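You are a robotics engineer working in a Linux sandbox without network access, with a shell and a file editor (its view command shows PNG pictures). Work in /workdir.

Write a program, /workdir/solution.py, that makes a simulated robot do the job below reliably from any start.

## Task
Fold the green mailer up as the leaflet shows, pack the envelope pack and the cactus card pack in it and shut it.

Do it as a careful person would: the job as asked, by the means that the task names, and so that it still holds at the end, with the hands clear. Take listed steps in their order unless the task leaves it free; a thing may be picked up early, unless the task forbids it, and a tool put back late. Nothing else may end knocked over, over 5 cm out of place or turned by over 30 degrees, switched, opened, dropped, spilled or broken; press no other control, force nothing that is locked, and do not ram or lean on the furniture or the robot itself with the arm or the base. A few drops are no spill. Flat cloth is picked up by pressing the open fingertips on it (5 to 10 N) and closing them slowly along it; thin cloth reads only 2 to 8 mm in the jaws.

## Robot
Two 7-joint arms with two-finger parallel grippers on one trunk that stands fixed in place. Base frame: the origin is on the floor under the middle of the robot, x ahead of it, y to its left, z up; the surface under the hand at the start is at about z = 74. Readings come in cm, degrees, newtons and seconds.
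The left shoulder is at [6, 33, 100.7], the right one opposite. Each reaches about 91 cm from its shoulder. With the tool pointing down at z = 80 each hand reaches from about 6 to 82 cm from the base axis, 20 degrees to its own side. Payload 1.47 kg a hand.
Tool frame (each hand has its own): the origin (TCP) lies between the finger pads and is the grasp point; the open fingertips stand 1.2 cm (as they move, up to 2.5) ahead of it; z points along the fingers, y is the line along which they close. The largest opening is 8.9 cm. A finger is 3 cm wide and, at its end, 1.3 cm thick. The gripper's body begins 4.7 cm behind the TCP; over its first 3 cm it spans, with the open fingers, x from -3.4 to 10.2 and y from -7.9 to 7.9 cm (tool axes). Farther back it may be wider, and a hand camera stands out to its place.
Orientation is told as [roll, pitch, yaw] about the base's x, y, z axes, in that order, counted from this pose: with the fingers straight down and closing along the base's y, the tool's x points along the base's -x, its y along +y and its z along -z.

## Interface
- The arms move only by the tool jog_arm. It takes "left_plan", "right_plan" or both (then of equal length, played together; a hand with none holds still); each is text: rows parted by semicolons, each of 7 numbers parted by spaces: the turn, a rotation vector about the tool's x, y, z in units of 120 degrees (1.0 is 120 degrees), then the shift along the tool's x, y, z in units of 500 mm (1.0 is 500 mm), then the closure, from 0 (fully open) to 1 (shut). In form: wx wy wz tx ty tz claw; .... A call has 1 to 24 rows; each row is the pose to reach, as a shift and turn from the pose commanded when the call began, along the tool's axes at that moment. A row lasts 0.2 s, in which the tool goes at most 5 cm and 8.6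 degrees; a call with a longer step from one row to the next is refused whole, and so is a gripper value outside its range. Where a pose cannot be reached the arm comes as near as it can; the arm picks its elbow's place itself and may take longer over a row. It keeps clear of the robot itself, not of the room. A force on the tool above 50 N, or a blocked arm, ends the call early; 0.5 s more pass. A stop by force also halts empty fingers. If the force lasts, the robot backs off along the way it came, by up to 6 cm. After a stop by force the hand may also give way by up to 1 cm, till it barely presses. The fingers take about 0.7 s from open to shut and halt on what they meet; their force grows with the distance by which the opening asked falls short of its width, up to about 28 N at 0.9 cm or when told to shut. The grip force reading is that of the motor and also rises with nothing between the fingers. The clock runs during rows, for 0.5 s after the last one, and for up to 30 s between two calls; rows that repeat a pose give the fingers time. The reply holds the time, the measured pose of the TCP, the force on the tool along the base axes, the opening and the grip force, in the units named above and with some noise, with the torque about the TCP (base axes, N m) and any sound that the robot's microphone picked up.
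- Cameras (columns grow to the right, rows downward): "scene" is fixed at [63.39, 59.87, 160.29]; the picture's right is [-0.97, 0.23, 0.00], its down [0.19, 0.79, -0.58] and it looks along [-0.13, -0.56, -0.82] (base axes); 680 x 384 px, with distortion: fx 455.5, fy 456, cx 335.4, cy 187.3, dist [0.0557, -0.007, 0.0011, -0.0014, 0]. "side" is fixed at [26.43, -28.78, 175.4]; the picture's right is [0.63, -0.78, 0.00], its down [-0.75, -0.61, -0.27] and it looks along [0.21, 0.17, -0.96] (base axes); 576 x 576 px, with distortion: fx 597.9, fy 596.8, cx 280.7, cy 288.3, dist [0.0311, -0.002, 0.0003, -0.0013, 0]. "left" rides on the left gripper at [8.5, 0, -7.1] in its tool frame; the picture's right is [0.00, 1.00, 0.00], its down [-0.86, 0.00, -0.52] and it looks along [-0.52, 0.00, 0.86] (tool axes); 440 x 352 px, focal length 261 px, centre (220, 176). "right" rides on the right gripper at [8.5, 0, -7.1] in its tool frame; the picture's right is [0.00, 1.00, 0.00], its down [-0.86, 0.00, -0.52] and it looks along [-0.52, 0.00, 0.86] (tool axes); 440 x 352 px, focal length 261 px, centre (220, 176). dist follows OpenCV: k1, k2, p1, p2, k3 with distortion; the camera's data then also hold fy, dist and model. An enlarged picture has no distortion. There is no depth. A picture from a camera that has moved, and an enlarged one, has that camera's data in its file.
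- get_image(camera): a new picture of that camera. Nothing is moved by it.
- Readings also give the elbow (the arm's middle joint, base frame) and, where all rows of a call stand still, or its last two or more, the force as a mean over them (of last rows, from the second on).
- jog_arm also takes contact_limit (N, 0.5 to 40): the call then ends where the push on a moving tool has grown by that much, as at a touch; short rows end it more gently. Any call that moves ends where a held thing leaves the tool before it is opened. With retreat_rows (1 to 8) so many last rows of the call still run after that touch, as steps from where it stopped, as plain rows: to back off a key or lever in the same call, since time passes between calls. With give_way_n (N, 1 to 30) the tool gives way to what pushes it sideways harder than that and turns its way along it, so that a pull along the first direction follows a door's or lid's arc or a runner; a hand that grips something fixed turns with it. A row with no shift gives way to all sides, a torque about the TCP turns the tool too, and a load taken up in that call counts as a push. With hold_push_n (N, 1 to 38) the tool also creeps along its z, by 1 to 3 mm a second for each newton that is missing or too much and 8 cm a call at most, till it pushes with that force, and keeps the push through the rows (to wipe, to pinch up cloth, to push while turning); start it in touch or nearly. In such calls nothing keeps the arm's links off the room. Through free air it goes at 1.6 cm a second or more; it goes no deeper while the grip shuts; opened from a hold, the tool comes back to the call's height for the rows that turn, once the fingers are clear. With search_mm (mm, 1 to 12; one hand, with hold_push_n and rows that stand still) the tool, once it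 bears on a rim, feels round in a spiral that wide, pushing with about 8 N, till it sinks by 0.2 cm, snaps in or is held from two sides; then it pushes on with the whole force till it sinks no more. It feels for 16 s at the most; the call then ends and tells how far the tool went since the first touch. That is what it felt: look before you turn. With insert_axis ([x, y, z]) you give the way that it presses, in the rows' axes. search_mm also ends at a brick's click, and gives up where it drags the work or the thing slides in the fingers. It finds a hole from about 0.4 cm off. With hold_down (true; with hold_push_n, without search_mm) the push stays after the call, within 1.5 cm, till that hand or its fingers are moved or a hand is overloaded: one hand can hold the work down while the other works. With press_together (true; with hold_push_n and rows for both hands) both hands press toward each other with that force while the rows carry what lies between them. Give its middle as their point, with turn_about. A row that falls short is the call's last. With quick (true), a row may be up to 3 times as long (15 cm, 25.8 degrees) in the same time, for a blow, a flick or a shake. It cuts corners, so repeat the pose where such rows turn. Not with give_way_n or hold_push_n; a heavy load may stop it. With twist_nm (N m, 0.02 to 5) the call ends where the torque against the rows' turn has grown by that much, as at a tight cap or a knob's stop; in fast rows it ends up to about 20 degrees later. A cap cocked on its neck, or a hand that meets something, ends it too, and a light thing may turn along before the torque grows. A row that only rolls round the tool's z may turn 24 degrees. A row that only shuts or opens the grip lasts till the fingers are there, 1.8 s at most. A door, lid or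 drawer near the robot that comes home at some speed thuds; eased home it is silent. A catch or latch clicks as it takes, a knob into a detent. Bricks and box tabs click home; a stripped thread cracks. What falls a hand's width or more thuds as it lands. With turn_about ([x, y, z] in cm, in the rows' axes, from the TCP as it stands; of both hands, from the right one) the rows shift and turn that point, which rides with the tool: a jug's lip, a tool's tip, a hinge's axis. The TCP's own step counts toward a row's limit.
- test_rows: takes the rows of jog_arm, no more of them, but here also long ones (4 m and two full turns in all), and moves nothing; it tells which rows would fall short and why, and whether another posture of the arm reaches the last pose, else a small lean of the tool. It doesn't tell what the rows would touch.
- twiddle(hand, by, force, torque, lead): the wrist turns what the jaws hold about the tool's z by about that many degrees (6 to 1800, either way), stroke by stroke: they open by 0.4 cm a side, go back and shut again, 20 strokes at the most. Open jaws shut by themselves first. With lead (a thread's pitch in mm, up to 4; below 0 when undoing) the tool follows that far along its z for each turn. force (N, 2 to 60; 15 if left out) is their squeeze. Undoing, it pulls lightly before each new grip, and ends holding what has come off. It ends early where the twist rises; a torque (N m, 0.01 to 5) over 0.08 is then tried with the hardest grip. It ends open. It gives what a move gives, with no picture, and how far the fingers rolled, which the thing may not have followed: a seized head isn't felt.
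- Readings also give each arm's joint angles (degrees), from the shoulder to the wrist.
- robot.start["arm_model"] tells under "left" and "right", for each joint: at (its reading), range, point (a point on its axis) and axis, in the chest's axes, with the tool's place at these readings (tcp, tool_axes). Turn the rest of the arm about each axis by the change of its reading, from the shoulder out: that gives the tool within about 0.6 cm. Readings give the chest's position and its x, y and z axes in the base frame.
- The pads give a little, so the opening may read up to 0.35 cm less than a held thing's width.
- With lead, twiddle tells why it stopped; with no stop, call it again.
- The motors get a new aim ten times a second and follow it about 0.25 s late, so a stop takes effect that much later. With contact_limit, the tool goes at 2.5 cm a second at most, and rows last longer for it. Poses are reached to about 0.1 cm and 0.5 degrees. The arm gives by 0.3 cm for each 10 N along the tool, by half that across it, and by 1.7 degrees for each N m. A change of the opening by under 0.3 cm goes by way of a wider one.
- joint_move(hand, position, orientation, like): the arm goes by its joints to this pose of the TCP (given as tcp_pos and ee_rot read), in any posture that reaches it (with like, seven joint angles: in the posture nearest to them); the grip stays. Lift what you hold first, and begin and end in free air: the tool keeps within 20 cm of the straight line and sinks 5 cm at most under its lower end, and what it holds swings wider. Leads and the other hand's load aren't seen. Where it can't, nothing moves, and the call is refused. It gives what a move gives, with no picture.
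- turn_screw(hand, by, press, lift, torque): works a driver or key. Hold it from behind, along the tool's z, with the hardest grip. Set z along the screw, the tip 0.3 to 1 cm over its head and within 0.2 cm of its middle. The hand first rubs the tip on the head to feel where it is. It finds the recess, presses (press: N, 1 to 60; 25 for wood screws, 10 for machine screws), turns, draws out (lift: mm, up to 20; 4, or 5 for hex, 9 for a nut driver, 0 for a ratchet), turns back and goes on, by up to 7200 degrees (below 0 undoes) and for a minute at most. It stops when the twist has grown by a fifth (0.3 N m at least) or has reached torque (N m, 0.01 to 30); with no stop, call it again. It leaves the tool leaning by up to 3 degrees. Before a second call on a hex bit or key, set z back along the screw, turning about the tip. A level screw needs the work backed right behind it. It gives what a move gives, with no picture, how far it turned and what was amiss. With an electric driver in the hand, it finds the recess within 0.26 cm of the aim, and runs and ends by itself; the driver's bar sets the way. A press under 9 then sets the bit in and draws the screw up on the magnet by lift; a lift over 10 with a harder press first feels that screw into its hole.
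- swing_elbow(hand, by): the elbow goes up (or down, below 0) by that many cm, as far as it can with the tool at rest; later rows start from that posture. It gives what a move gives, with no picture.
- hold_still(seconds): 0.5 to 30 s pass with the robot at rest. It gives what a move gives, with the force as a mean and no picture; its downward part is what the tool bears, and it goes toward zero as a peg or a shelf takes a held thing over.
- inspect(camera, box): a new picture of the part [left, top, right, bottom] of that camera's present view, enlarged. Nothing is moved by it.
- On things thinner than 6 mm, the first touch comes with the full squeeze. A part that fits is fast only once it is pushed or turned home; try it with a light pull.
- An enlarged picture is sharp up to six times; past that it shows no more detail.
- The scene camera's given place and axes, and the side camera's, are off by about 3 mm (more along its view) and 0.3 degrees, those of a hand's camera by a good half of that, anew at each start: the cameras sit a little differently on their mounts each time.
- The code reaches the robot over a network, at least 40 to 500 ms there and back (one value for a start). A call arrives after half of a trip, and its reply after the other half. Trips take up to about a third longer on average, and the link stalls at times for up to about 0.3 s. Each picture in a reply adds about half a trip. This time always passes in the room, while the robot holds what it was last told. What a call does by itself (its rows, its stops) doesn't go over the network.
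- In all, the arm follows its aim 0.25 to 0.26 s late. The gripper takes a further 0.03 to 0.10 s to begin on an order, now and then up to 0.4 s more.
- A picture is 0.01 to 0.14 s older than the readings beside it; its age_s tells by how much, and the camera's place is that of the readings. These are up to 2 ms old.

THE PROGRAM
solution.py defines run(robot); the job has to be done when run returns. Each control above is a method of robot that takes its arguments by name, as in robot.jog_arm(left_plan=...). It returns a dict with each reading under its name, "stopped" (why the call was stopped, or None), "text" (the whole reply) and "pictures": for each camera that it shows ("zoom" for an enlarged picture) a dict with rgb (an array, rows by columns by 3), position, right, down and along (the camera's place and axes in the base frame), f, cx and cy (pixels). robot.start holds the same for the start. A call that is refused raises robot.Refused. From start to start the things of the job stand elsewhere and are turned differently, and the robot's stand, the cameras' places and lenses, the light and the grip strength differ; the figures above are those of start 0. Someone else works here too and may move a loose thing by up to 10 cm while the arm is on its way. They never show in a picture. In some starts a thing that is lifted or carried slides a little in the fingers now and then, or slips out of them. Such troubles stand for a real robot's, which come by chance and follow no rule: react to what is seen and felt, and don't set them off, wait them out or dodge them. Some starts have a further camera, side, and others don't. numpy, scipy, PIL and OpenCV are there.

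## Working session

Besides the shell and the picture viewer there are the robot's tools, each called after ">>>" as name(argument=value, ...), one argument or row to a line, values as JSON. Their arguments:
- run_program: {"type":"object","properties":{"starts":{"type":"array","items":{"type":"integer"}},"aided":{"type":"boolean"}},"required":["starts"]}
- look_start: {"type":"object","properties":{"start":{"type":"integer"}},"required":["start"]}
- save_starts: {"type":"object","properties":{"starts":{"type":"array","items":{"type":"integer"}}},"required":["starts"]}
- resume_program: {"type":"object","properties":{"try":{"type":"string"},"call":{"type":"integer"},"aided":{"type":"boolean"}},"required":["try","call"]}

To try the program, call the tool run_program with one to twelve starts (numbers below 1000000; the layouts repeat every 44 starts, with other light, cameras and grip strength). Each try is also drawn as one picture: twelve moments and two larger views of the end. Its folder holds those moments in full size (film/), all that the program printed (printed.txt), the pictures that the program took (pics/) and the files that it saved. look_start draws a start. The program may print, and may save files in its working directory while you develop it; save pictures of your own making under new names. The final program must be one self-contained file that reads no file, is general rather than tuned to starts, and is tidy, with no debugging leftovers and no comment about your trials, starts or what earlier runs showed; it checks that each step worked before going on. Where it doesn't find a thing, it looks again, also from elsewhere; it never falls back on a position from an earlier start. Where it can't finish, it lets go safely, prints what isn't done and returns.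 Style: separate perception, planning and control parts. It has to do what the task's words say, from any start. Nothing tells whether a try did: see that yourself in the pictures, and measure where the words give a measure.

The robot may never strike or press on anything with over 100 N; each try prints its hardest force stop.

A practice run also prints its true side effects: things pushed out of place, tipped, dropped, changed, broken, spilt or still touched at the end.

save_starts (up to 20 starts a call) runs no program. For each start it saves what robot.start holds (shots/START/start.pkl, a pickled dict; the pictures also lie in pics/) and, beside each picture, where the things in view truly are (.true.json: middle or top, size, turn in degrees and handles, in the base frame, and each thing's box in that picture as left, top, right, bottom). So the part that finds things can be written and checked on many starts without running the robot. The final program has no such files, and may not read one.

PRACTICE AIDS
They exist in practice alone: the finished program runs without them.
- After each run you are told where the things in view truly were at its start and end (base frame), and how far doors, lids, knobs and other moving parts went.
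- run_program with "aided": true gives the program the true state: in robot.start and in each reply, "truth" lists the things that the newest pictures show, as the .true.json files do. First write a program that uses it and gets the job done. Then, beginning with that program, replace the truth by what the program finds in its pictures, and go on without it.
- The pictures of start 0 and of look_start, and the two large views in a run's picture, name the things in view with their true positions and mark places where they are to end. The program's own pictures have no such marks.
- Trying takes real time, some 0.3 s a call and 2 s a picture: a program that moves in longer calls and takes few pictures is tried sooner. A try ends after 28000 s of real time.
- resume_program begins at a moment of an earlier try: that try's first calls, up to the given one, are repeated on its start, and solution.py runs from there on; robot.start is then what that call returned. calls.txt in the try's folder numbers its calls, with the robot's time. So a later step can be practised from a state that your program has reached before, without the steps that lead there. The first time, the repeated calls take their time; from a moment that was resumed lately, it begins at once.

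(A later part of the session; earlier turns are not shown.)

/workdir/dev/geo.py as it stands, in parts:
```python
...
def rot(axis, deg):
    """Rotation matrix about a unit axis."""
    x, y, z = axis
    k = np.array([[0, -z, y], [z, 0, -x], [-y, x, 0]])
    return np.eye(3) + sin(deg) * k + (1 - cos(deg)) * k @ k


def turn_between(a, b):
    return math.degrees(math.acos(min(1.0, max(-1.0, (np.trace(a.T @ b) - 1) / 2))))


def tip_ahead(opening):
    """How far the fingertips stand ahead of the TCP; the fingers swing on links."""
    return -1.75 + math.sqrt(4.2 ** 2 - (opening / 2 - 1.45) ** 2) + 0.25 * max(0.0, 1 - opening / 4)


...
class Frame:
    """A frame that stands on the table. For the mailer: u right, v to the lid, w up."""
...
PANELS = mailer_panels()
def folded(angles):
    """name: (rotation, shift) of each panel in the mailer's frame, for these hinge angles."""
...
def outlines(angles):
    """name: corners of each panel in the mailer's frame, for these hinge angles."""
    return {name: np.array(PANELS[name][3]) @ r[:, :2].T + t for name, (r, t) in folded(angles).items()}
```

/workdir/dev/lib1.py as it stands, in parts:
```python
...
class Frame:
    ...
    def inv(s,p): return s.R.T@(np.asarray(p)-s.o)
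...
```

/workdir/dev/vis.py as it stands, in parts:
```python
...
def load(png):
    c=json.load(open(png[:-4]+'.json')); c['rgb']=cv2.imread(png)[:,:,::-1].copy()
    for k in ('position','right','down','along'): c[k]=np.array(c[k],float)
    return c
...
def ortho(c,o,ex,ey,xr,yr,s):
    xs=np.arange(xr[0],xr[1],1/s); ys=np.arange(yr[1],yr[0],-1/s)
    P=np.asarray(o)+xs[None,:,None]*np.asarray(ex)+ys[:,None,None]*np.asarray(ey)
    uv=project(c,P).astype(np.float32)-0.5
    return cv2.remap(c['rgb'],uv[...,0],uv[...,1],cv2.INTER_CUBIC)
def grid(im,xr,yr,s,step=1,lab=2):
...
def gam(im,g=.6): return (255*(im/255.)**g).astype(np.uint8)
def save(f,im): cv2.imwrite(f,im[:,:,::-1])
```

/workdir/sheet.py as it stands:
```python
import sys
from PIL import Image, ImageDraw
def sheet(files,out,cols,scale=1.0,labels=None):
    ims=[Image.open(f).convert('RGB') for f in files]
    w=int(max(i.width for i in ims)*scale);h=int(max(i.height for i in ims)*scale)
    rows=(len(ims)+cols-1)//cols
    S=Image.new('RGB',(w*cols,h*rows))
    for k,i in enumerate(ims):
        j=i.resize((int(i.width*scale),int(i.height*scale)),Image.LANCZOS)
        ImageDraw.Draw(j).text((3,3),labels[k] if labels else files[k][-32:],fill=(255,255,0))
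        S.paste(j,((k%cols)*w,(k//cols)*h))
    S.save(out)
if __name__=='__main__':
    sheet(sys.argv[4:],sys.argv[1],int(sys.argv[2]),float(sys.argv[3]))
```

View /workdir/start0/pics/000_scene.png

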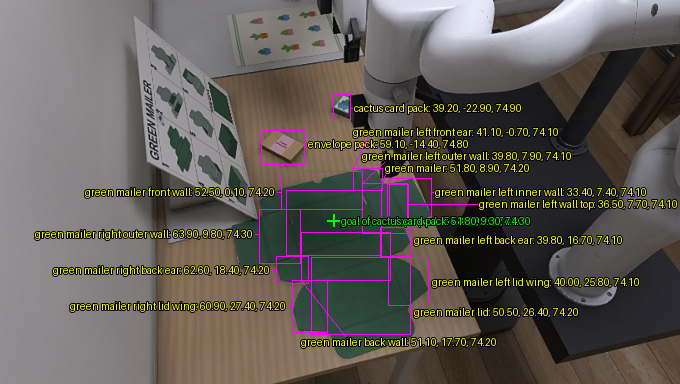

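View /workdir/start0/pics/000_side.png

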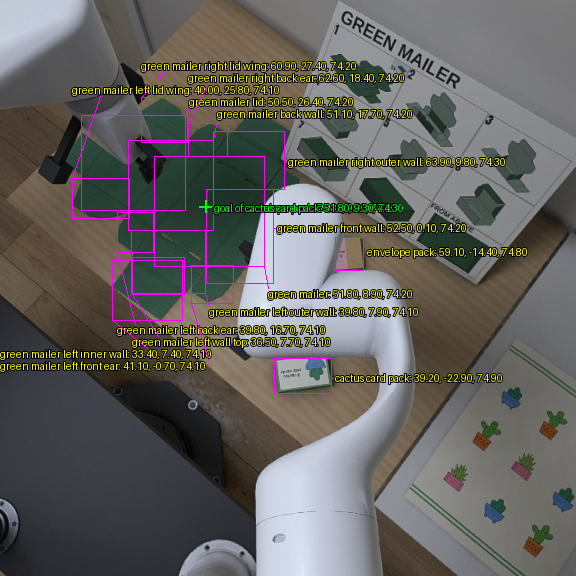

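```bash
cd /workdir; ls v | head -80; ls runs/011_start10 runs/011_start10/pics | head -40; cat shots/0/pics/*scene*.true.json | head -120
```

```text
a.png
b.png
runs/011_start10:
calls.txt
film
film.png
pics
printed.txt
solution.py

runs/011_start10/pics:
000_left.json
000_left.png
000_right.json
000_right.png
000_scene.json
000_scene.png
000_side.json
000_side.png
040_side.json
040_side.png
054_side.json
054_side.png
{"time_s": 0.0, "things": [{"name": "green mailer", "centre": [51.8, 8.9, 74.2], "size": [18.1, 11.7, 0.2], "yaw": 4.0, "tilt": 0, "foot_top_z": [74.0, 74.3], "box": [286, 190, 381, 255]}, {"name": "envelope pack", "centre": [59.1, -14.4, 74.8], "size": [9.2, 5.8, 1.6], "yaw": 133.0, "tilt": 0, "foot_top_z": [74.0, 75.6], "box": [261, 130, 304, 164]}, {"name": "green mailer inside", "top": [51.8, 9.3, 74.3], "size": [14.2, 9.1], "yaw": 4.0}, {"name": "cactus card pack", "centre": [39.2, -22.9, 74.9], "size": [8.8, 5.5, 1.8], "yaw": 137.0, "tilt": 0, "foot_top_z": [74.0, 75.8], "box": [333, 94, 350, 119]}, {"name": "green mailer left back ear", "centre": [39.8, 16.7, 74.1], "handles": [[37.7, 16.1, 74.1]], "moves": "turns", "axis": [-0.08, 1.0, 0.0], "pivot": [42.3, 17.1, 74.1], "now": 0.1, "shut_open": [90.0, 0.0], "box": [380, 227, 410, 256]}, {"name": "green mailer left outer wall", "centre": [39.8, 7.9, 74.1], "moves": "turns", "axis": [-0.08, 1.0, 0.0], "pivot": [42.8, 8.2, 74.1], "now": 0.3, "shut_open": [90.0, 0.0], "box": [362, 183, 407, 233]}, {"name": "green mailer back wall", "centre": [51.1, 17.7, 74.2], "moves": "turns", "axis": [1.0, 0.08, 0.01], "pivot": [51.4, 14.7, 74.2], "now": -0.1, "shut_open": [90.0, 0.0], "box": [301, 232, 390, 280]}, {"name": "green mailer left wall top", "centre": [36.5, 7.7, 74.1], "moves": "turns", "axis": [-0.08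, 1.0, 0.0], "pivot": [36.8, 7.7, 74.1], "now": 0.1, "shut_open": [90.0, 0.0], "box": [387, 184, 408, 224]}, {"name": "green mailer left inner wall", "centre": [33.4, 7.4, 74.1], "handles": [[31.2, 7.3, 74.1]], "moves": "turns", "axis": [-0.08, 1.0, 0.0], "pivot": [36.3, 7.7, 74.1], "now": 0.1, "shut_open": [90.0, 0.0], "box": [389, 178, 431, 223]}, {"name": "green mailer left lid wing", "centre": [40.0, 25.8, 74.1], "handles": [[37.8, 26.8, 74.1]], "moves": "turns", "axis": [-0.08, 1.0, 0.0], "pivot": [42.3, 25.7, 74.1], "now": 0.3, "shut_open": [90.0, 0.0], "box": [388, 257, 428, 305]}, {"name": "green mailer left front ear", "centre": [41.1, -0.7, 74.1], "handles": [[39.0, -0.4, 74.1]], "moves": "turns", "axis": [-0.08, 1.0, 0.0], "pivot": [43.7, -0.7, 74.1], "now": 0.1, "shut_open": [90.0, 0.0], "box": [353, 168, 382, 190]}, {"name": "green mailer lid", "centre": [50.5, 26.4, 74.2], "moves": "turns", "axis": [1.0, 0.08, 0.01], "pivot": [50.9, 20.7, 74.2], "now": -0.0, "shut_open": [90.0, 0.0], "box": [311, 257, 410, 334]}, {"name": "green mailer front wall", "centre": [52.5, 0.1, 74.2], "moves": "turns", "axis": [-1.0, -0.08, -0.01], "pivot": [52.3, 3.0, 74.2], "now": 0.0, "shut_open": [90.0, 0.0], "box": [281, 171, 362, 209]}, {"name": "green mailer right back ear", "centre": [62.6, 18.4, 74.2], "handles": [[64.6, 18.2, 74.3]], "moves": "turns", "axis": [0.08, -1.0, 0.0], "pivot": [60.0, 18.4, 74.2], "now": -0.0, "shut_open": [90.0, 0.0], "box": [276, 256, 308, 283]}, {"name": "green mailer right outer wall", "centre": [63.9, 9.8, 74.3], "moves": "turns", "axis": [0.08, -1.0, 0.0], "pivot": [60.9, 9.6, 74.2], "now": 0.7, "shut_open": [90.0, 0.0], "box": [259, 209, 300, 263]}, {"name": "green mailer right lid wing", "centre": [60.9, 27.4, 74.2], "handles": [[63.0, 28.8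, 74.2]], "moves": "turns", "axis": [0.08, -1.0, 0.0], "pivot": [58.7, 27.0, 74.2], "now": -0.0, "shut_open": [90.0, 0.0], "box": [292, 280, 327, 332]}]}
```

```bash
cd /workdir; ls runs/002_start0/pics runs/003_start6/pics runs/004_start0/pics | grep png; ls pics; cat runs/011_start10/printed.txt | head -60
```

```text
000_left.png
000_right.png
000_scene.png
000_side.png
001_zoom.png
002_zoom.png
003_zoom.png
004_zoom.png
005_zoom.png
006_zoom.png
000_left.png
000_right.png
000_scene.png
000_side.png
001_zoom.png
002_zoom.png
003_zoom.png
004_zoom.png
005_zoom.png
006_zoom.png
007_zoom.png
008_zoom.png
009_zoom.png
010_zoom.png
000_left.png
000_right.png
000_scene.png
000_side.png
002_left.png
003_zoom.png
004_zoom.png
005_zoom.png
006_zoom.png
009_left.png
011_left.png
013_left.png
025_zoom.png
026_zoom.png
029_zoom.png
030_zoom.png
032_zoom.png
033_zoom.png
035_zoom.png
037_zoom.png
hold t=11.8 L[ -2.99 -15.     0.86] F[0.  0.1 0. ] R[2.42 4.3  0.73] F[ 3.9 -0.9 11.3] [43.7, 14.0, 74.1] -79.0 0  
slide t=15.3 L[ -3.16 -13.16   0.12] F[-1.5 -8.2  3.2] R[2.5  4.39 0.71] F[ 4.6  1.  14.6] [43.9, 14.1, 74.1] -79.0 0  
arc t=18.6 L[ -2.9  -10.6    4.08] F[-0.   0.4  0. ] R[2.45 4.49 0.8 ] F[ 3.4  2.8 14.9] [44.4, 14.3, 74.1] -80.0 0 fw=5 
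slide t=22.1 L[ -3.2  -12.84   0.18] F[-2.7 -9.8  1.7] R[2.43 3.98 0.66] F[ 3.1  4.4 14.8] [44.8, 14.5, 74.1] -82.0 0 fw=4 
arc t=25.5 L[ -2.78 -10.33   4.2 ] F[-1.  -3.8  2.2] R[2.44 3.99 0.66] F[ 3.3  4.4 15.9] [44.9, 14.5, 74.1] -82.0 0 fw=54 
off t=28.0 L[ -2.65 -13.91   4.14] F[ 0.1 -0.2  0. ] R[2.43 3.98 0.66] F[ 3.3  3.7 15.7] [44.9, 14.5, 74.1] -82.0 0 fw=24 
fold 135 t=33.5 L[-2.83 -3.77  2.76] F[ 0.5 -1.5  0.7] [44.9, 14.5, 74.1] -82.0 0 fw=137 
  back t=35.8 L[-2.88 -9.95  2.61] F[-0.3 -0.3  0.2] [44.9, 14.5, 74.1] -82.0 0 fw=71 
fold 135 t=38.2 L[-2.87 -3.57  2.75] F[-0.1 -2.   1.5] [44.9, 14.5, 74.1] -82.0 0 fw=138 lfe=-2 rfe=-2 
  back t=40.5 L[-2.92 -9.92  2.63] F[-0.3 -0.3 -0.2] [44.9, 14.5, 74.1] -82.0 0 fw=75 lfe=-1 rfe=-1 
fold 135 t=42.9 L[-2.86 -3.56  2.77] F[ 0.2 -1.7  0.5] [44.9, 14.5, 74.1] -82.0 0 fw=138 lfe=-2 rfe=-2 
held t=63.4 L[-2.88 -3.56  2.77] F[ 0.1 -1.3  1. ] [44.9, 14.5, 74.1] -82.0 0 fw=138 lfe=-2 rfe=-2 
  back t=65.8 L[ -2.73 -10.03   2.69] F[-0.   0.1 -0.2] [44.9, 14.5, 74.1] -82.0 0 fw=82 lfe=-1 rfe=-1 
fold 142 t=69.7 L[-2.78 -3.1   3.56] F[-1.3 -3.   2.7] [44.9, 14.5, 74.1] -82.0 0 fw=143 lfe=-10 rfe=-10 
  back t=72.5 L[-2.6  -8.91  3.35] F[ 0.1  0.1 -0.1] [44.9, 14.5, 74.1] -82.0 0 fw=83 lfe=-1 rfe=-1 
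fold 148 t=76.7 L[-2.69 -2.86  3.06] F[ 0.7 -5.3  5.1] [44.9, 14.5, 74.1] -82.0 0 fw=148 lfe=-22 rfe=-22 
  back t=79.5 L[-2.9  -9.02  3.55] F[-0.2 -0.  -0. ] [44.9, 14.5, 74.1] -82.0 0 fw=85 lfe=-7 rfe=-7 
fold 154 t=84.2 L[-2.73 -2.67  2.63] F[-1.3 -6.6  6.5] [44.9, 14.5, 74.1] -82.0 0 fw=153 lfe=-38 rfe=-38 
     [44.9, 14.5, 74.1] -82.0 0 fw=154 lfe=-39 rfe=-39
  back t=87.2 L[-2.74 -8.96  3.46] F[-0.1 -0.   0.1] [44.9, 14.5, 74.1] -82.0 0 fw=88 lfe=-17 rfe=-17 
fold 160 t=92.2 L[-2.79 -2.27  2.09] F[-0.1 -5.1  5.2] [44.9, 14.5, 74.1] -82.0 0 fw=160 lfe=-67 rfe=-67 
  back t=95.2 L[-2.77 -9.08  3.4 ] F[-0.3 -0.1  0.1] [44.9, 14.5, 74.1] -82.0 0 fw=91 lfe=-30 rfe=-30 
fold 167 t=100.5 L[-2.84 -2.23  1.7 ] F[-1.3 -8.  10.6] [44.9, 14.5, 74.1] -82.0 0 fw=164 lfe=-75 rfe=-75 
  back t=103.5 L[-2.87 -9.1   3.52] F[-0.   0.  -0.3] [44.9, 14.5, 74.1] -82.0 0 fw=94 lfe=-35 rfe=-35 
fold 174 t=109.4 L[-2.86 -2.14  1.48] F[ -4.8 -13.9  21. ] [44.9, 14.6, 74.1] -82.0 0 fw=166 lfe=-79 rfe=-79 
     [44.9, 14.6, 74.1] -82.0 0 fw=166 lfe=-79 rfe=-79
  back t=112.7 L[-2.87 -8.92  3.52] F[ 0.2  0.3 -0.1] [44.9, 14.6, 74.1] -82.0 0 fw=96 lfe=-40 rfe=-40 
```

```bash
cd /workdir; python3 sheet.py v/a.png 3 0.9 runs/002_start0/pics/00[1-6]_zoom.png; python3 -c "
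from PIL import Image
import glob
for f in sorted(glob.glob('runs/002_start0/pics/*zoom.png')): print(f, Image.open(f).size)"
```

```text
runs/002_start0/pics/001_zoom.png (576, 576)
runs/002_start0/pics/002_zoom.png (576, 576)
runs/002_start0/pics/003_zoom.png (576, 576)
runs/002_start0/pics/004_zoom.png (576, 576)
runs/002_start0/pics/005_zoom.png (576, 576)
runs/002_start0/pics/006_zoom.png (576, 576)
```

View /workdir/v/a.png

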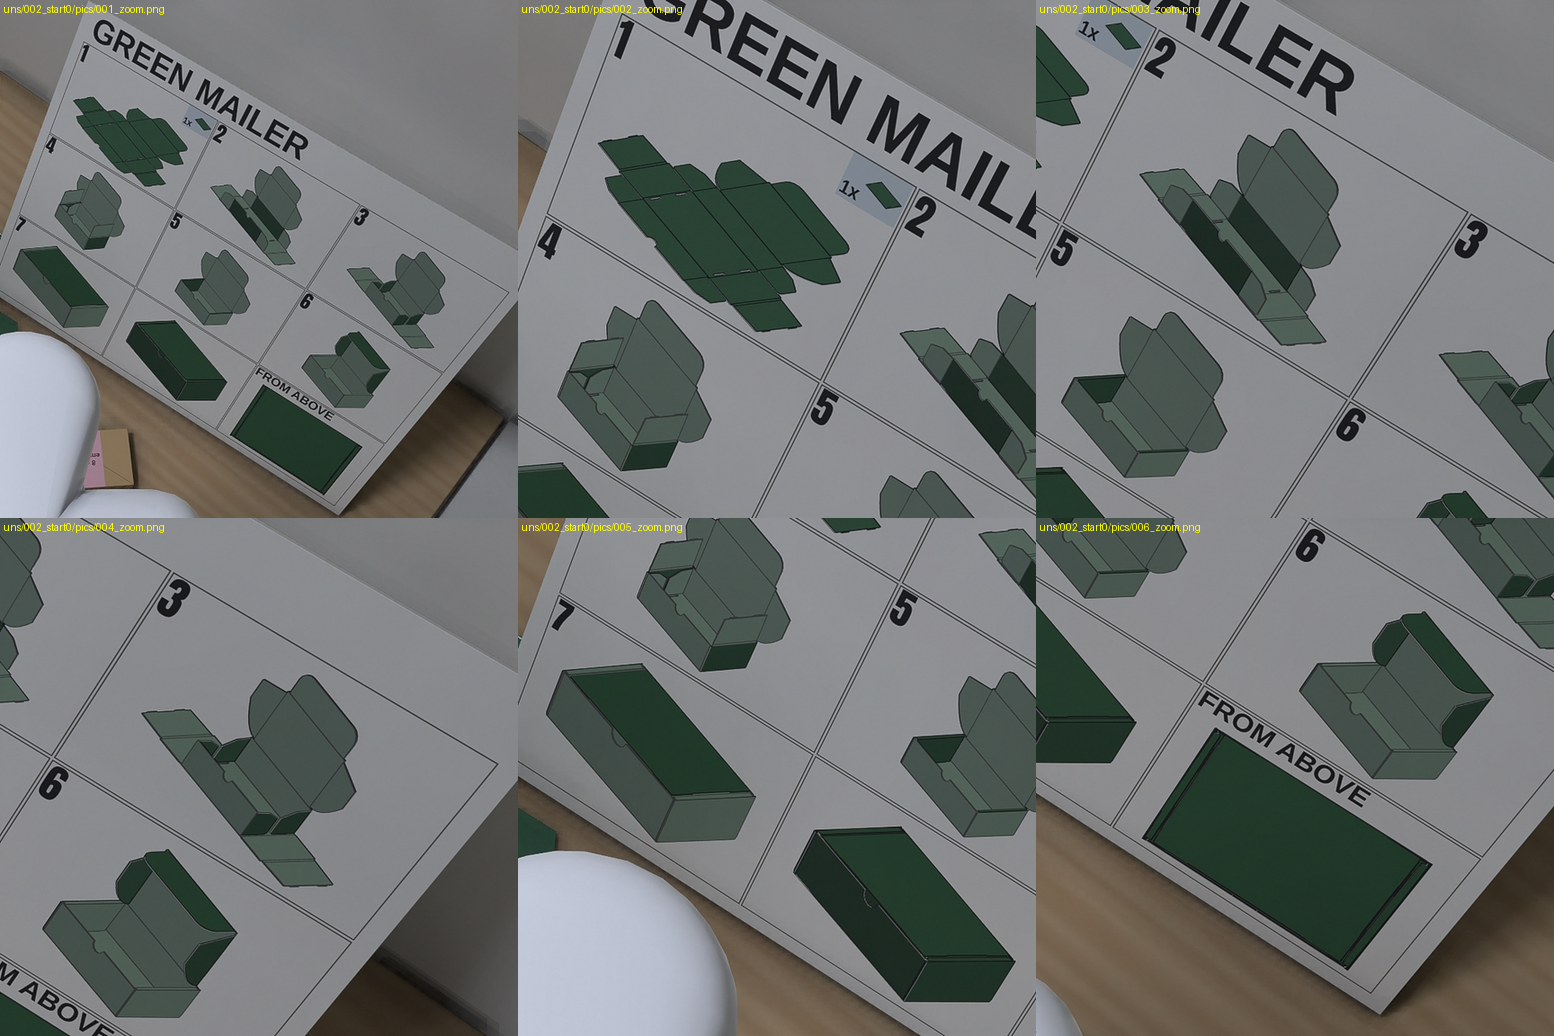

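```bash
cd /workdir; python3 sheet.py v/a.png 4 0.6 runs/004_start0/pics/0[23]*_zoom.png
```

```text
(no output)
```

View /workdir/v/a.png

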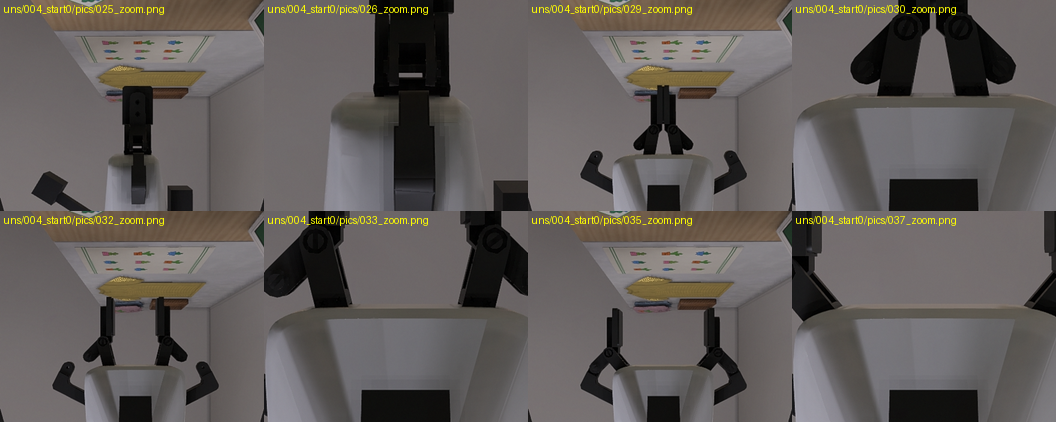

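```bash
cd /workdir; python3 - <<'E'
import pickle,json,numpy as np
for s in (0,):
    st=pickle.load(open(f'shots/{s}/start.pkl','rb'))
    m=st['arm_model']
    for h in ('left','right'):
        print(h,json.dumps(m[h])[:1500])
    print([k for k in st])
import glob
for s in range(20):
    T={}
    for f in glob.glob(f'shots/{s}/pics/*.true.json'):
        for t in json.load(open(f))['things']: T[t['name']]=t
    st=pickle.load(open(f'shots/{s}/start.pkl','rb'))
    g=lambda n:(T[n]['centre'],T[n]['yaw']) if n in T else None
    print(s,g('green mailer'),g('envelope pack'),g('cactus card pack'),np.round(st['left_tcp_pos']),np.round(st['right_tcp_pos']),st['left_ee_rot'][2],st['right_ee_rot'][2],st['chest position'])
E
```

```text
Traceback (most recent call last):
  File "<stdin>", line 4, in <module>
KeyError: 'arm_model'
```

```bash
cd /workdir; grep -n -i "range" runs/00[24]*/printed.txt | head -3 | cut -c1-3000; python3 - <<'E'
import pickle,json,numpy as np
import glob
for s in range(20):
    T={}
    for f in glob.glob(f'shots/{s}/pics/*.true.json'):
        for t in json.load(open(f))['things']: T[t['name']]=t
    st=pickle.load(open(f'shots/{s}/start.pkl','rb'))
    if s==0: print(list(st))
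    g=lambda n:(T[n]['centre'],T[n]['yaw']) if n in T else None
    print(s,g('green mailer'),g('envelope pack'),g('cactus card pack'),np.round(st['left_tcp_pos']),np.round(st['right_tcp_pos']),st['left_ee_rot'][2],st['right_ee_rot'][2])
E
```

```text
runs/002_start0/printed.txt:2:{'left': {'at': [44.61, -9.13, -16.14, 118.41, -2.68, 70.39, -150.41], 'range': [[-175.0, 175.0], [-116.0, 118.0], [-175.0, 175.0], [-3.0, 181.0], [-175.0, 175.0], [-95.0, 178.0], [-175.0, 175.0]], 'point': [[6.0, 33.0, 0.0], [6.0, 33.0, 0.0], [2.69, 36.27, 28.93], [7.26, 33.81, 29.73], [37.76, 16.92, 25.52], [37.76, 16.92, 25.52], [44.37, 13.17, 15.82]], 'axis': [[0.0, 0.0, -1.0], [0.7023, 0.7119, 0.0], [0.113, -0.1115, -0.9873], [0.4792, 0.8766, -0.0441], [-0.8193, 0.4648, 0.3357], [0.4934, 0.8698, -0.0001], [0.0002, 0.0001, 1.0]], 'slides': [False, False, False, False, False, False, False], 'tcp': [44.37, 13.17, 0.84], 'tool_axes': [[-1.0, -0.0005, 0.0002], [-0.0005, 1.0, -0.0001], [-0.0002, -0.0001, -1.0]]}, 'right': {'at': [82.08, -25.95, -51.24, 126.14, -21.04, 71.99, -139.41], 'range': [[-175.0, 175.0], [-116.0, 118.0], [-175.0, 175.0], [-3.0, 181.0], [-175.0, 175.0], [-95.0, 178.0], [-175.0, 175.0]], 'point': [[6.0, -33.0, 0.0], [6.0, -33.0, 0.0], [4.23, -45.7, 26.35], [8.69, -43.34, 27.78], [36.93, -22.79, 24.08], [36.93, -22.79, 24.08], [42.7, -17.84, 14.38]], 'axis': [[0.0, 0.0, 1.0], [-0.9905, 0.1379, 0.0], [-0.0603, -0.4335, 0.8991], [-0.5234, 0.7807, 0.3413], [0.722, 0.6191, -0.309], [-0.651, 0.7591, -0.0002], [0.0003, 0.0, -1.0]], 'slides': [False, False, False, False, False, False, False], 'tcp': [42.71, -17.84, -0.6], 'tool_axes': [[-1.0, -0.0004, -0.0003], [-0.0004, 1.0, 0.0], [0.0003, 0.0, -1.0]]}}
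['stopped', 'text', 't', 'left_tcp_pos', 'left_ee_rot', 'left_ft_force', 'left_torque', 'left_grip_width', 'left_grasp_force', 'left_joint angles', 'left_elbow', 'right_tcp_pos', 'right_ee_rot', 'right_ft_force', 'right_torque', 'right_grip_width', 'right_grasp_force', 'right_joint angles', 'right_elbow', 'chest position', 'chest axes', 'pictures']
0 ([51.8, 8.9, 74.2], 4.0) ([59.1, -14.4, 74.8], 133.0) ([39.2, -22.9, 74.9], 137.0) [ 44.  13. 101.] [ 43. -18. 100.] 0.1 0.0
1 ([53.9, 11.4, 74.2], -116.0) ([64.4, -21.3, 74.8], 106.0) ([43.5, -22.8, 74.9], -164.0) [ 43.  18. 101.] [ 41. -22. 103.] 0.0 0.0
2 ([43.6, 23.2, 74.1], -62.0) ([56.8, -2.8, 74.8], -124.0) ([42.1, -8.2, 74.9], -73.0) [ 41.  27. 104.] [ 46.  -4. 103.] 0.1 0.0
3 ([60.2, 31.1, 74.2], -116.0) ([47.6, -1.7, 74.8], 79.0) ([57.2, -13.8, 74.9], -152.0) [ 44.  39. 104.] [ 46.  -5. 100.] 0.0 0.0
4 ([52.6, 8.0, 74.2], -119.0) ([54.9, -24.9, 74.8], -127.0) ([33.4, -19.6, 74.9], 130.0) [ 45.  11. 103.] [ 57. -33. 100.] 0.0 -0.1
5 ([58.9, 26.1, 74.2], -134.0) ([62.0, -6.3, 74.8], -111.0) ([48.4, -17.4, 74.9], -145.0) [54. 36. 98.] [ 46.  -8. 104.] 0.0 0.2
6 ([47.8, 14.5, 74.1], -88.0) ([54.3, -16.0, 74.8], -169.0) ([60.9, -26.8, 74.9], 49.0) [ 44.  15. 104.] [ 35. -60. 102.] 0.0 0.1
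7 ([63.8, 27.3, 74.1], 164.0) ([60.3, -19.0, 74.8], 129.0) ([45.8, -23.1, 74.9], -59.0) [ 43.  24. 108.] [ 44. -15. 106.] 0.0 0.0
8 ([62.2, 20.2, 74.1], -79.0) ([70.1, -18.9, 74.8], -143.0) ([57.6, -24.2, 74.9], -114.0) [ 41.  21. 106.] [ 46. -66. 106.] 0.1 0.1
9 ([50.6, 24.8, 74.1], -61.0) ([47.2, -15.6, 74.8], 44.0) ([60.2, -2.8, 74.9], 18.0) [ 46.  27. 107.] [ 45. -10. 100.] 0.0 -0.1
10 ([43.7, 13.9, 74.1], -79.0) ([49.0, -15.3, 74.8], -35.0) ([37.1, -19.8, 74.9], -63.0) [ 37.  13. 108.] [ 54. -26. 101.] 0.0 -0.1
11 ([59.4, 13.9, 74.2], -117.0) ([50.2, -14.4, 74.8], 69.0) ([64.6, -23.8, 74.9], -85.0) [ 43.  18. 101.] [ 44. -68. 102.] 0.0 0.0
12 ([57.0, 29.0, 74.2], -119.0) ([63.5, -4.6, 74.8], -167.0) ([60.5, -16.9, 74.9], 134.0) [ 42.  33. 103.] [ 39.  -6. 107.] 0.0 0.1
13 ([57.1, 23.3, 74.1], -80.0) ([64.9, -12.1, 74.8], -168.0) ([51.4, -7.0, 74.9], -39.0) [ 51.  26. 101.] [ 49. -61. 100.] 0.1 0.1
14 ([49.9, 33.8, 74.2], -6.0) ([57.4, 2.7, 74.8], -12.0) ([41.2, -7.0, 74.9], -114.0) [ 36.  36. 108.] [ 46.   2. 103.] 0.0 0.0
15 ([57.0, 4.7, 74.1], -74.0) ([61.6, -25.7, 74.8], 67.0) ([49.9, -28.3, 74.9], 142.0) [ 43.  16. 102.] [ 38. -27. 108.] 0.0 0.1
16 ([52.5, 29.4, 74.2], -122.0) ([53.9, -5.7, 74.8], 61.0) ([47.0, -18.1, 74.9], -33.0) [ 40.  24. 108.] [ 46.  -7. 101.] -0.1 -0.1
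17 ([53.9, 11.3, 74.2], -73.0) ([55.9, -30.8, 74.8], 70.0) ([41.7, -18.3, 74.9], -73.0) [ 45.  12. 100.] [ 59. -29.  99.] 0.1 0.1
18 ([46.6, 29.8, 74.2], -110.0) ([51.1, -17.1, 74.8], -24.0) ([47.8, -4.7, 74.9], -96.0) [ 44.  42. 103.] [ 50.  -2. 108.] -0.1 -0.1
19 ([41.2, 26.7, 74.1], -107.0) ([49.5, -3.7, 74.8], -171.0) ([49.2, -16.5, 74.9], -76.0) [46. 35. 98.] [ 39.  -5. 107.] 0.0 0.0
```

```bash
cd /workdir; sed -n 2p runs/002_start0/printed.txt > dev/arm_model.txt
cat > dev/clear.py <<'E'
"""Offline tools: hand model, clearance to panels, IK, drawing."""
exec(open('/workdir/dev/geo.py').read())
np.set_printoptions(precision=2, suppress=True, linewidth=200)
def hand_boxes(opening):
    a,h=tip_ahead(opening),opening/2
    B={}
    for s,n in ((1,'+'),(-1,'-')):
        for name,x,y0,y1,z0,z1 in (('pad',1.5,h,h+.65,a-.9,a),('finger',1.5,h,h+1.25,a-4,a-.9),('joint',1.5,h+.2,h+2,a-5.2,a-4),
                              ('link',1.5,h+.6,h+3.3,a-6.6,a-5.2),('knuckle',.7,5,8.3,-8.6,-4.3)):
            B[name+n]=((-x,min(s*y0,s*y1),z0),(x,max(s*y0,s*y1),z1))
    B['body']=((-3.4,-5,-12),(3.4,5,-4.7))
    B['camera']=((7,-4.5,-10.1),(10.5,4.5,-6.3))
    B['stalk']=((3.4,-1,-12),(7,1,-9))
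    B['backbox']=((-5.7,-1.8,-12),(-3.4,1.8,-7.9))
    B['wrist']=((-4.5,-4.5,-28),(4.5,4.5,-12))
    return B
def poly_points(P,step=.3):
    """points on a planar polygon"""
    e1=P[1]-P[0]; e1/=np.linalg.norm(e1); n=np.zeros(3)
    for i in range(len(P)): n+=np.cross(P[i],P[(i+1)%len(P)])
    n/=np.linalg.norm(n); e2=np.cross(n,e1)
    q=np.c_[(P-P[0])@e1,(P-P[0])@e2].astype(np.float32)
    g=np.stack(np.meshgrid(np.arange(q[:,0].min(),q[:,0].max(),step*2),np.arange(q[:,1].min(),q[:,1].max(),step*2)),-1).reshape(-1,2)
    g=np.array([p for p in g if cv2.pointPolygonTest(q,(float(p[0]),float(p[1])),False)>=0]).reshape(-1,2)
    pts=[P[0]+g[:,:1]*e1+g[:,1:]*e2]
    for i in range(len(P)):
        a,b=P[i],P[(i+1)%len(P)]; k=max(2,int(np.linalg.norm(b-a)/step)); pts.append(np.linspace(a,b,k))
    return np.vstack(pts)
FLAT={n:poly_points(np.c_[np.array(p[3],float),np.zeros(len(p[3]))]) for n,p in PANELS.items()}
def panel_points(angles):
    return {n:FLAT[n]@r.T+t for n,(r,t) in folded(angles).items()}
def box_dist(pts,lo,hi):
    lo,hi=np.array(lo),np.array(hi); d=np.abs(pts-(lo+hi)/2)-(hi-lo)/2
    return np.linalg.norm(np.maximum(d,0),axis=1)+np.minimum(d.max(1),0)
def corners(lo,hi): return np.array([[x,y,z] for x in (lo[0],hi[0]) for y in (lo[1],hi[1]) for z in (lo[2],hi[2])])
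def hand_points(pose,step=1.):
    out=[]
    for lo,hi in hand_boxes(pose.opening).values():
        g=np.stack(np.meshgrid(*[np.linspace(l,h,max(2,int((h-l)/step)+1)) for l,h in zip(lo,hi)]),-1).reshape(-1,3); out.append(g)
    return np.vstack(out)@pose.axes.T+pose.pos
def clearance(pose,pts,skip=()):
    """pts: name->points (same frame as pose). returns sorted [(dist,part,thing)]"""
    out=[]
    for part,(lo,hi) in hand_boxes(pose.opening).items():
        for n,p in pts.items():
            if any(part.startswith(a) and b in n for a,b in skip): continue
            out.append((round(float(box_dist((p-pose.pos)@pose.axes,lo,hi).min()-.075),2),part,n))
        if not any(part.startswith(a) and b=='table' for a,b in skip):
            out.append((round(float((corners(lo,hi)@pose.axes.T+pose.pos)[:,2].min()),2),part,'table'))
    return sorted(out)
def brief(c,n=3):
    seen=set(); o=[]
    for d,p,t in c:
        if t not in seen: seen.add(t); o.append('%s/%s %.1f'%(p,t,d))
    return ', '.join(o[:n])
# ---- arm
M=eval(open('/workdir/dev/arm_model.txt').read()); CHEST=np.array([0,0,100.7])
def fk(h,q):
    m=M[h]; R=np.eye(3); t=np.zeros(3); ax=[]; pt=[]
    for i in range(7):
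        a=np.array(m['axis'][i]); a=a/np.linalg.norm(a); p=np.array(m['point'][i])
        ax.append(R@a); pt.append(R@p+t+CHEST)
        r=rot(a,q[i]-m['at'][i]); t=t+R@(p-r@p); R=R@r
    return R@np.array(m['tcp'])+t+CHEST,R@np.array(m['tool_axes']).T,np.array(ax),np.array(pt)
def ik(h,q,pose,n=30):
    q=np.array(q,float); lo,hi=np.array(M[h]['range']).T
    for _ in range(n):
        p,R,ax,pt=fk(h,q)
        e=np.r_[(pose.pos-p)/30,Rotation.from_matrix(pose.axes@R.T).as_rotvec()]
        J=np.vstack([np.cross(ax,p-pt).T/30,ax.T])
        Jp=J.T@np.linalg.inv(J@J.T+1e-3*np.eye(6))
        mid=np.array(M[h]['at'])*[1,0,0,1,0,1,0]; 
        push=-np.sign(q-(lo+hi)/2)*np.maximum(0,25-np.minimum(q-lo,hi-q))*.1
        push[2]-=.005*q[2]
        dq=np.degrees(Jp@e)+(np.eye(7)-Jp@J)@push
        q=np.clip(q+dq*min(1,10/max(1e-9,np.abs(dq).max())),lo,hi)
    p,R,_,_=fk(h,q)
    return q,np.linalg.norm(p-pose.pos),turn_between(R,pose.axes)
def draw(items,eye=(-.5,-1,.8),centre=(0,0,6),s=11,size=(520,440)):
    """items: list of (polygon, colour)"""
    d=np.array(eye,float); d/=np.linalg.norm(d); r=np.cross(Z,d) if abs(d[2])<.999 else X; r/=np.linalg.norm(r); u=np.cross(d,r)
    im=np.full((size[1],size[0],3),235,np.uint8); zb=np.full(im.shape[:2],-1e9); yy,xx=np.mgrid[:size[1],:size[0]]
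    for P,col in items:
        P=np.asarray(P,float)-centre; q=np.c_[size[0]/2+s*P@r,size[1]/2-s*P@u]; z=P@d
        m=np.zeros(im.shape[:2],np.uint8); cv2.fillPoly(m,[np.round(q).astype(np.int32)],1); cv2.polylines(m,[np.round(q).astype(np.int32)],True,2)
        k=np.linalg.lstsq(np.c_[q,np.ones(len(q))],z,rcond=1e-3)[0]; zz=np.clip(k[0]*xx+k[1]*yy+k[2],z.min(),z.max())
        w=(m>0)&(zz>zb-.05); n=np.cross(P[1]-P[0],P[2]-P[1]); n/=np.linalg.norm(n)+1e-9
        im[w]=np.array(col)*(.6+.4*abs(n@np.array([.3,-.5,.81]))); im[w&(m==2)]=0; zb[w]=zz[w]
    return im
def items_of(angles,*poses):
    it=[(P,(90,190,90)) for P in outlines(angles).values()]
    for k,pose in enumerate(poses):
        for lo,hi in hand_boxes(pose.opening).values():
            c=corners(lo,hi)@pose.axes.T+pose.pos
            for f in ((0,1,3,2),(4,5,7,6),(0,1,5,4),(2,3,7,6),(0,2,6,4),(1,3,7,5)): it.append((c[list(f)],((230,170,150),(150,170,230))[k%2]))
    return it
E
python3 -c "
exec(open('dev/clear.py').read())
B=Frame(0,0,0,0)
p=B.pose((-5,-5.85,3),180,15,180,0)
print(brief(clearance(p,panel_points({'front':90,'back':82}),[('pad','front'),('finger','front')]),5))
print(fk('left',M['left']['at'])[:2])
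cv2.imwrite('v/a.png',draw(items_of({'front':90,'back':82},p)))
"
```

```text
joint+/front 0.4, joint+/left front ear 1.4, pad+/base 2.5, pad+/table 2.6, pad+/left outer 3.6
(array([ 44.37,  13.17, 101.54]), array([[-1., -0., -0.],
       [-0.,  1., -0.],
       [ 0., -0., -1.]]))
```

```bash
cd /workdir; cat > /tmp/o.py <<'E'
import sys; sys.path.insert(0,'dev')
from vis import *
rows=[]
for s in (0,10):
    r=[]
    for cam in ('scene','side'):
        c=load(f'shots/{s}/pics/000_{cam}.png')
        xr,yr=(-10,100),(-50,60)
        r.append(grid(gam(ortho(c,(0,0,74),(1,0,0),(0,1,0),xr,yr,5)),xr,yr,5,10,10))
    rows.append(np.hstack(r))
save('v/a.png',np.vstack(rows))
E
python3 /tmp/o.py
```

```text
(no output)
```

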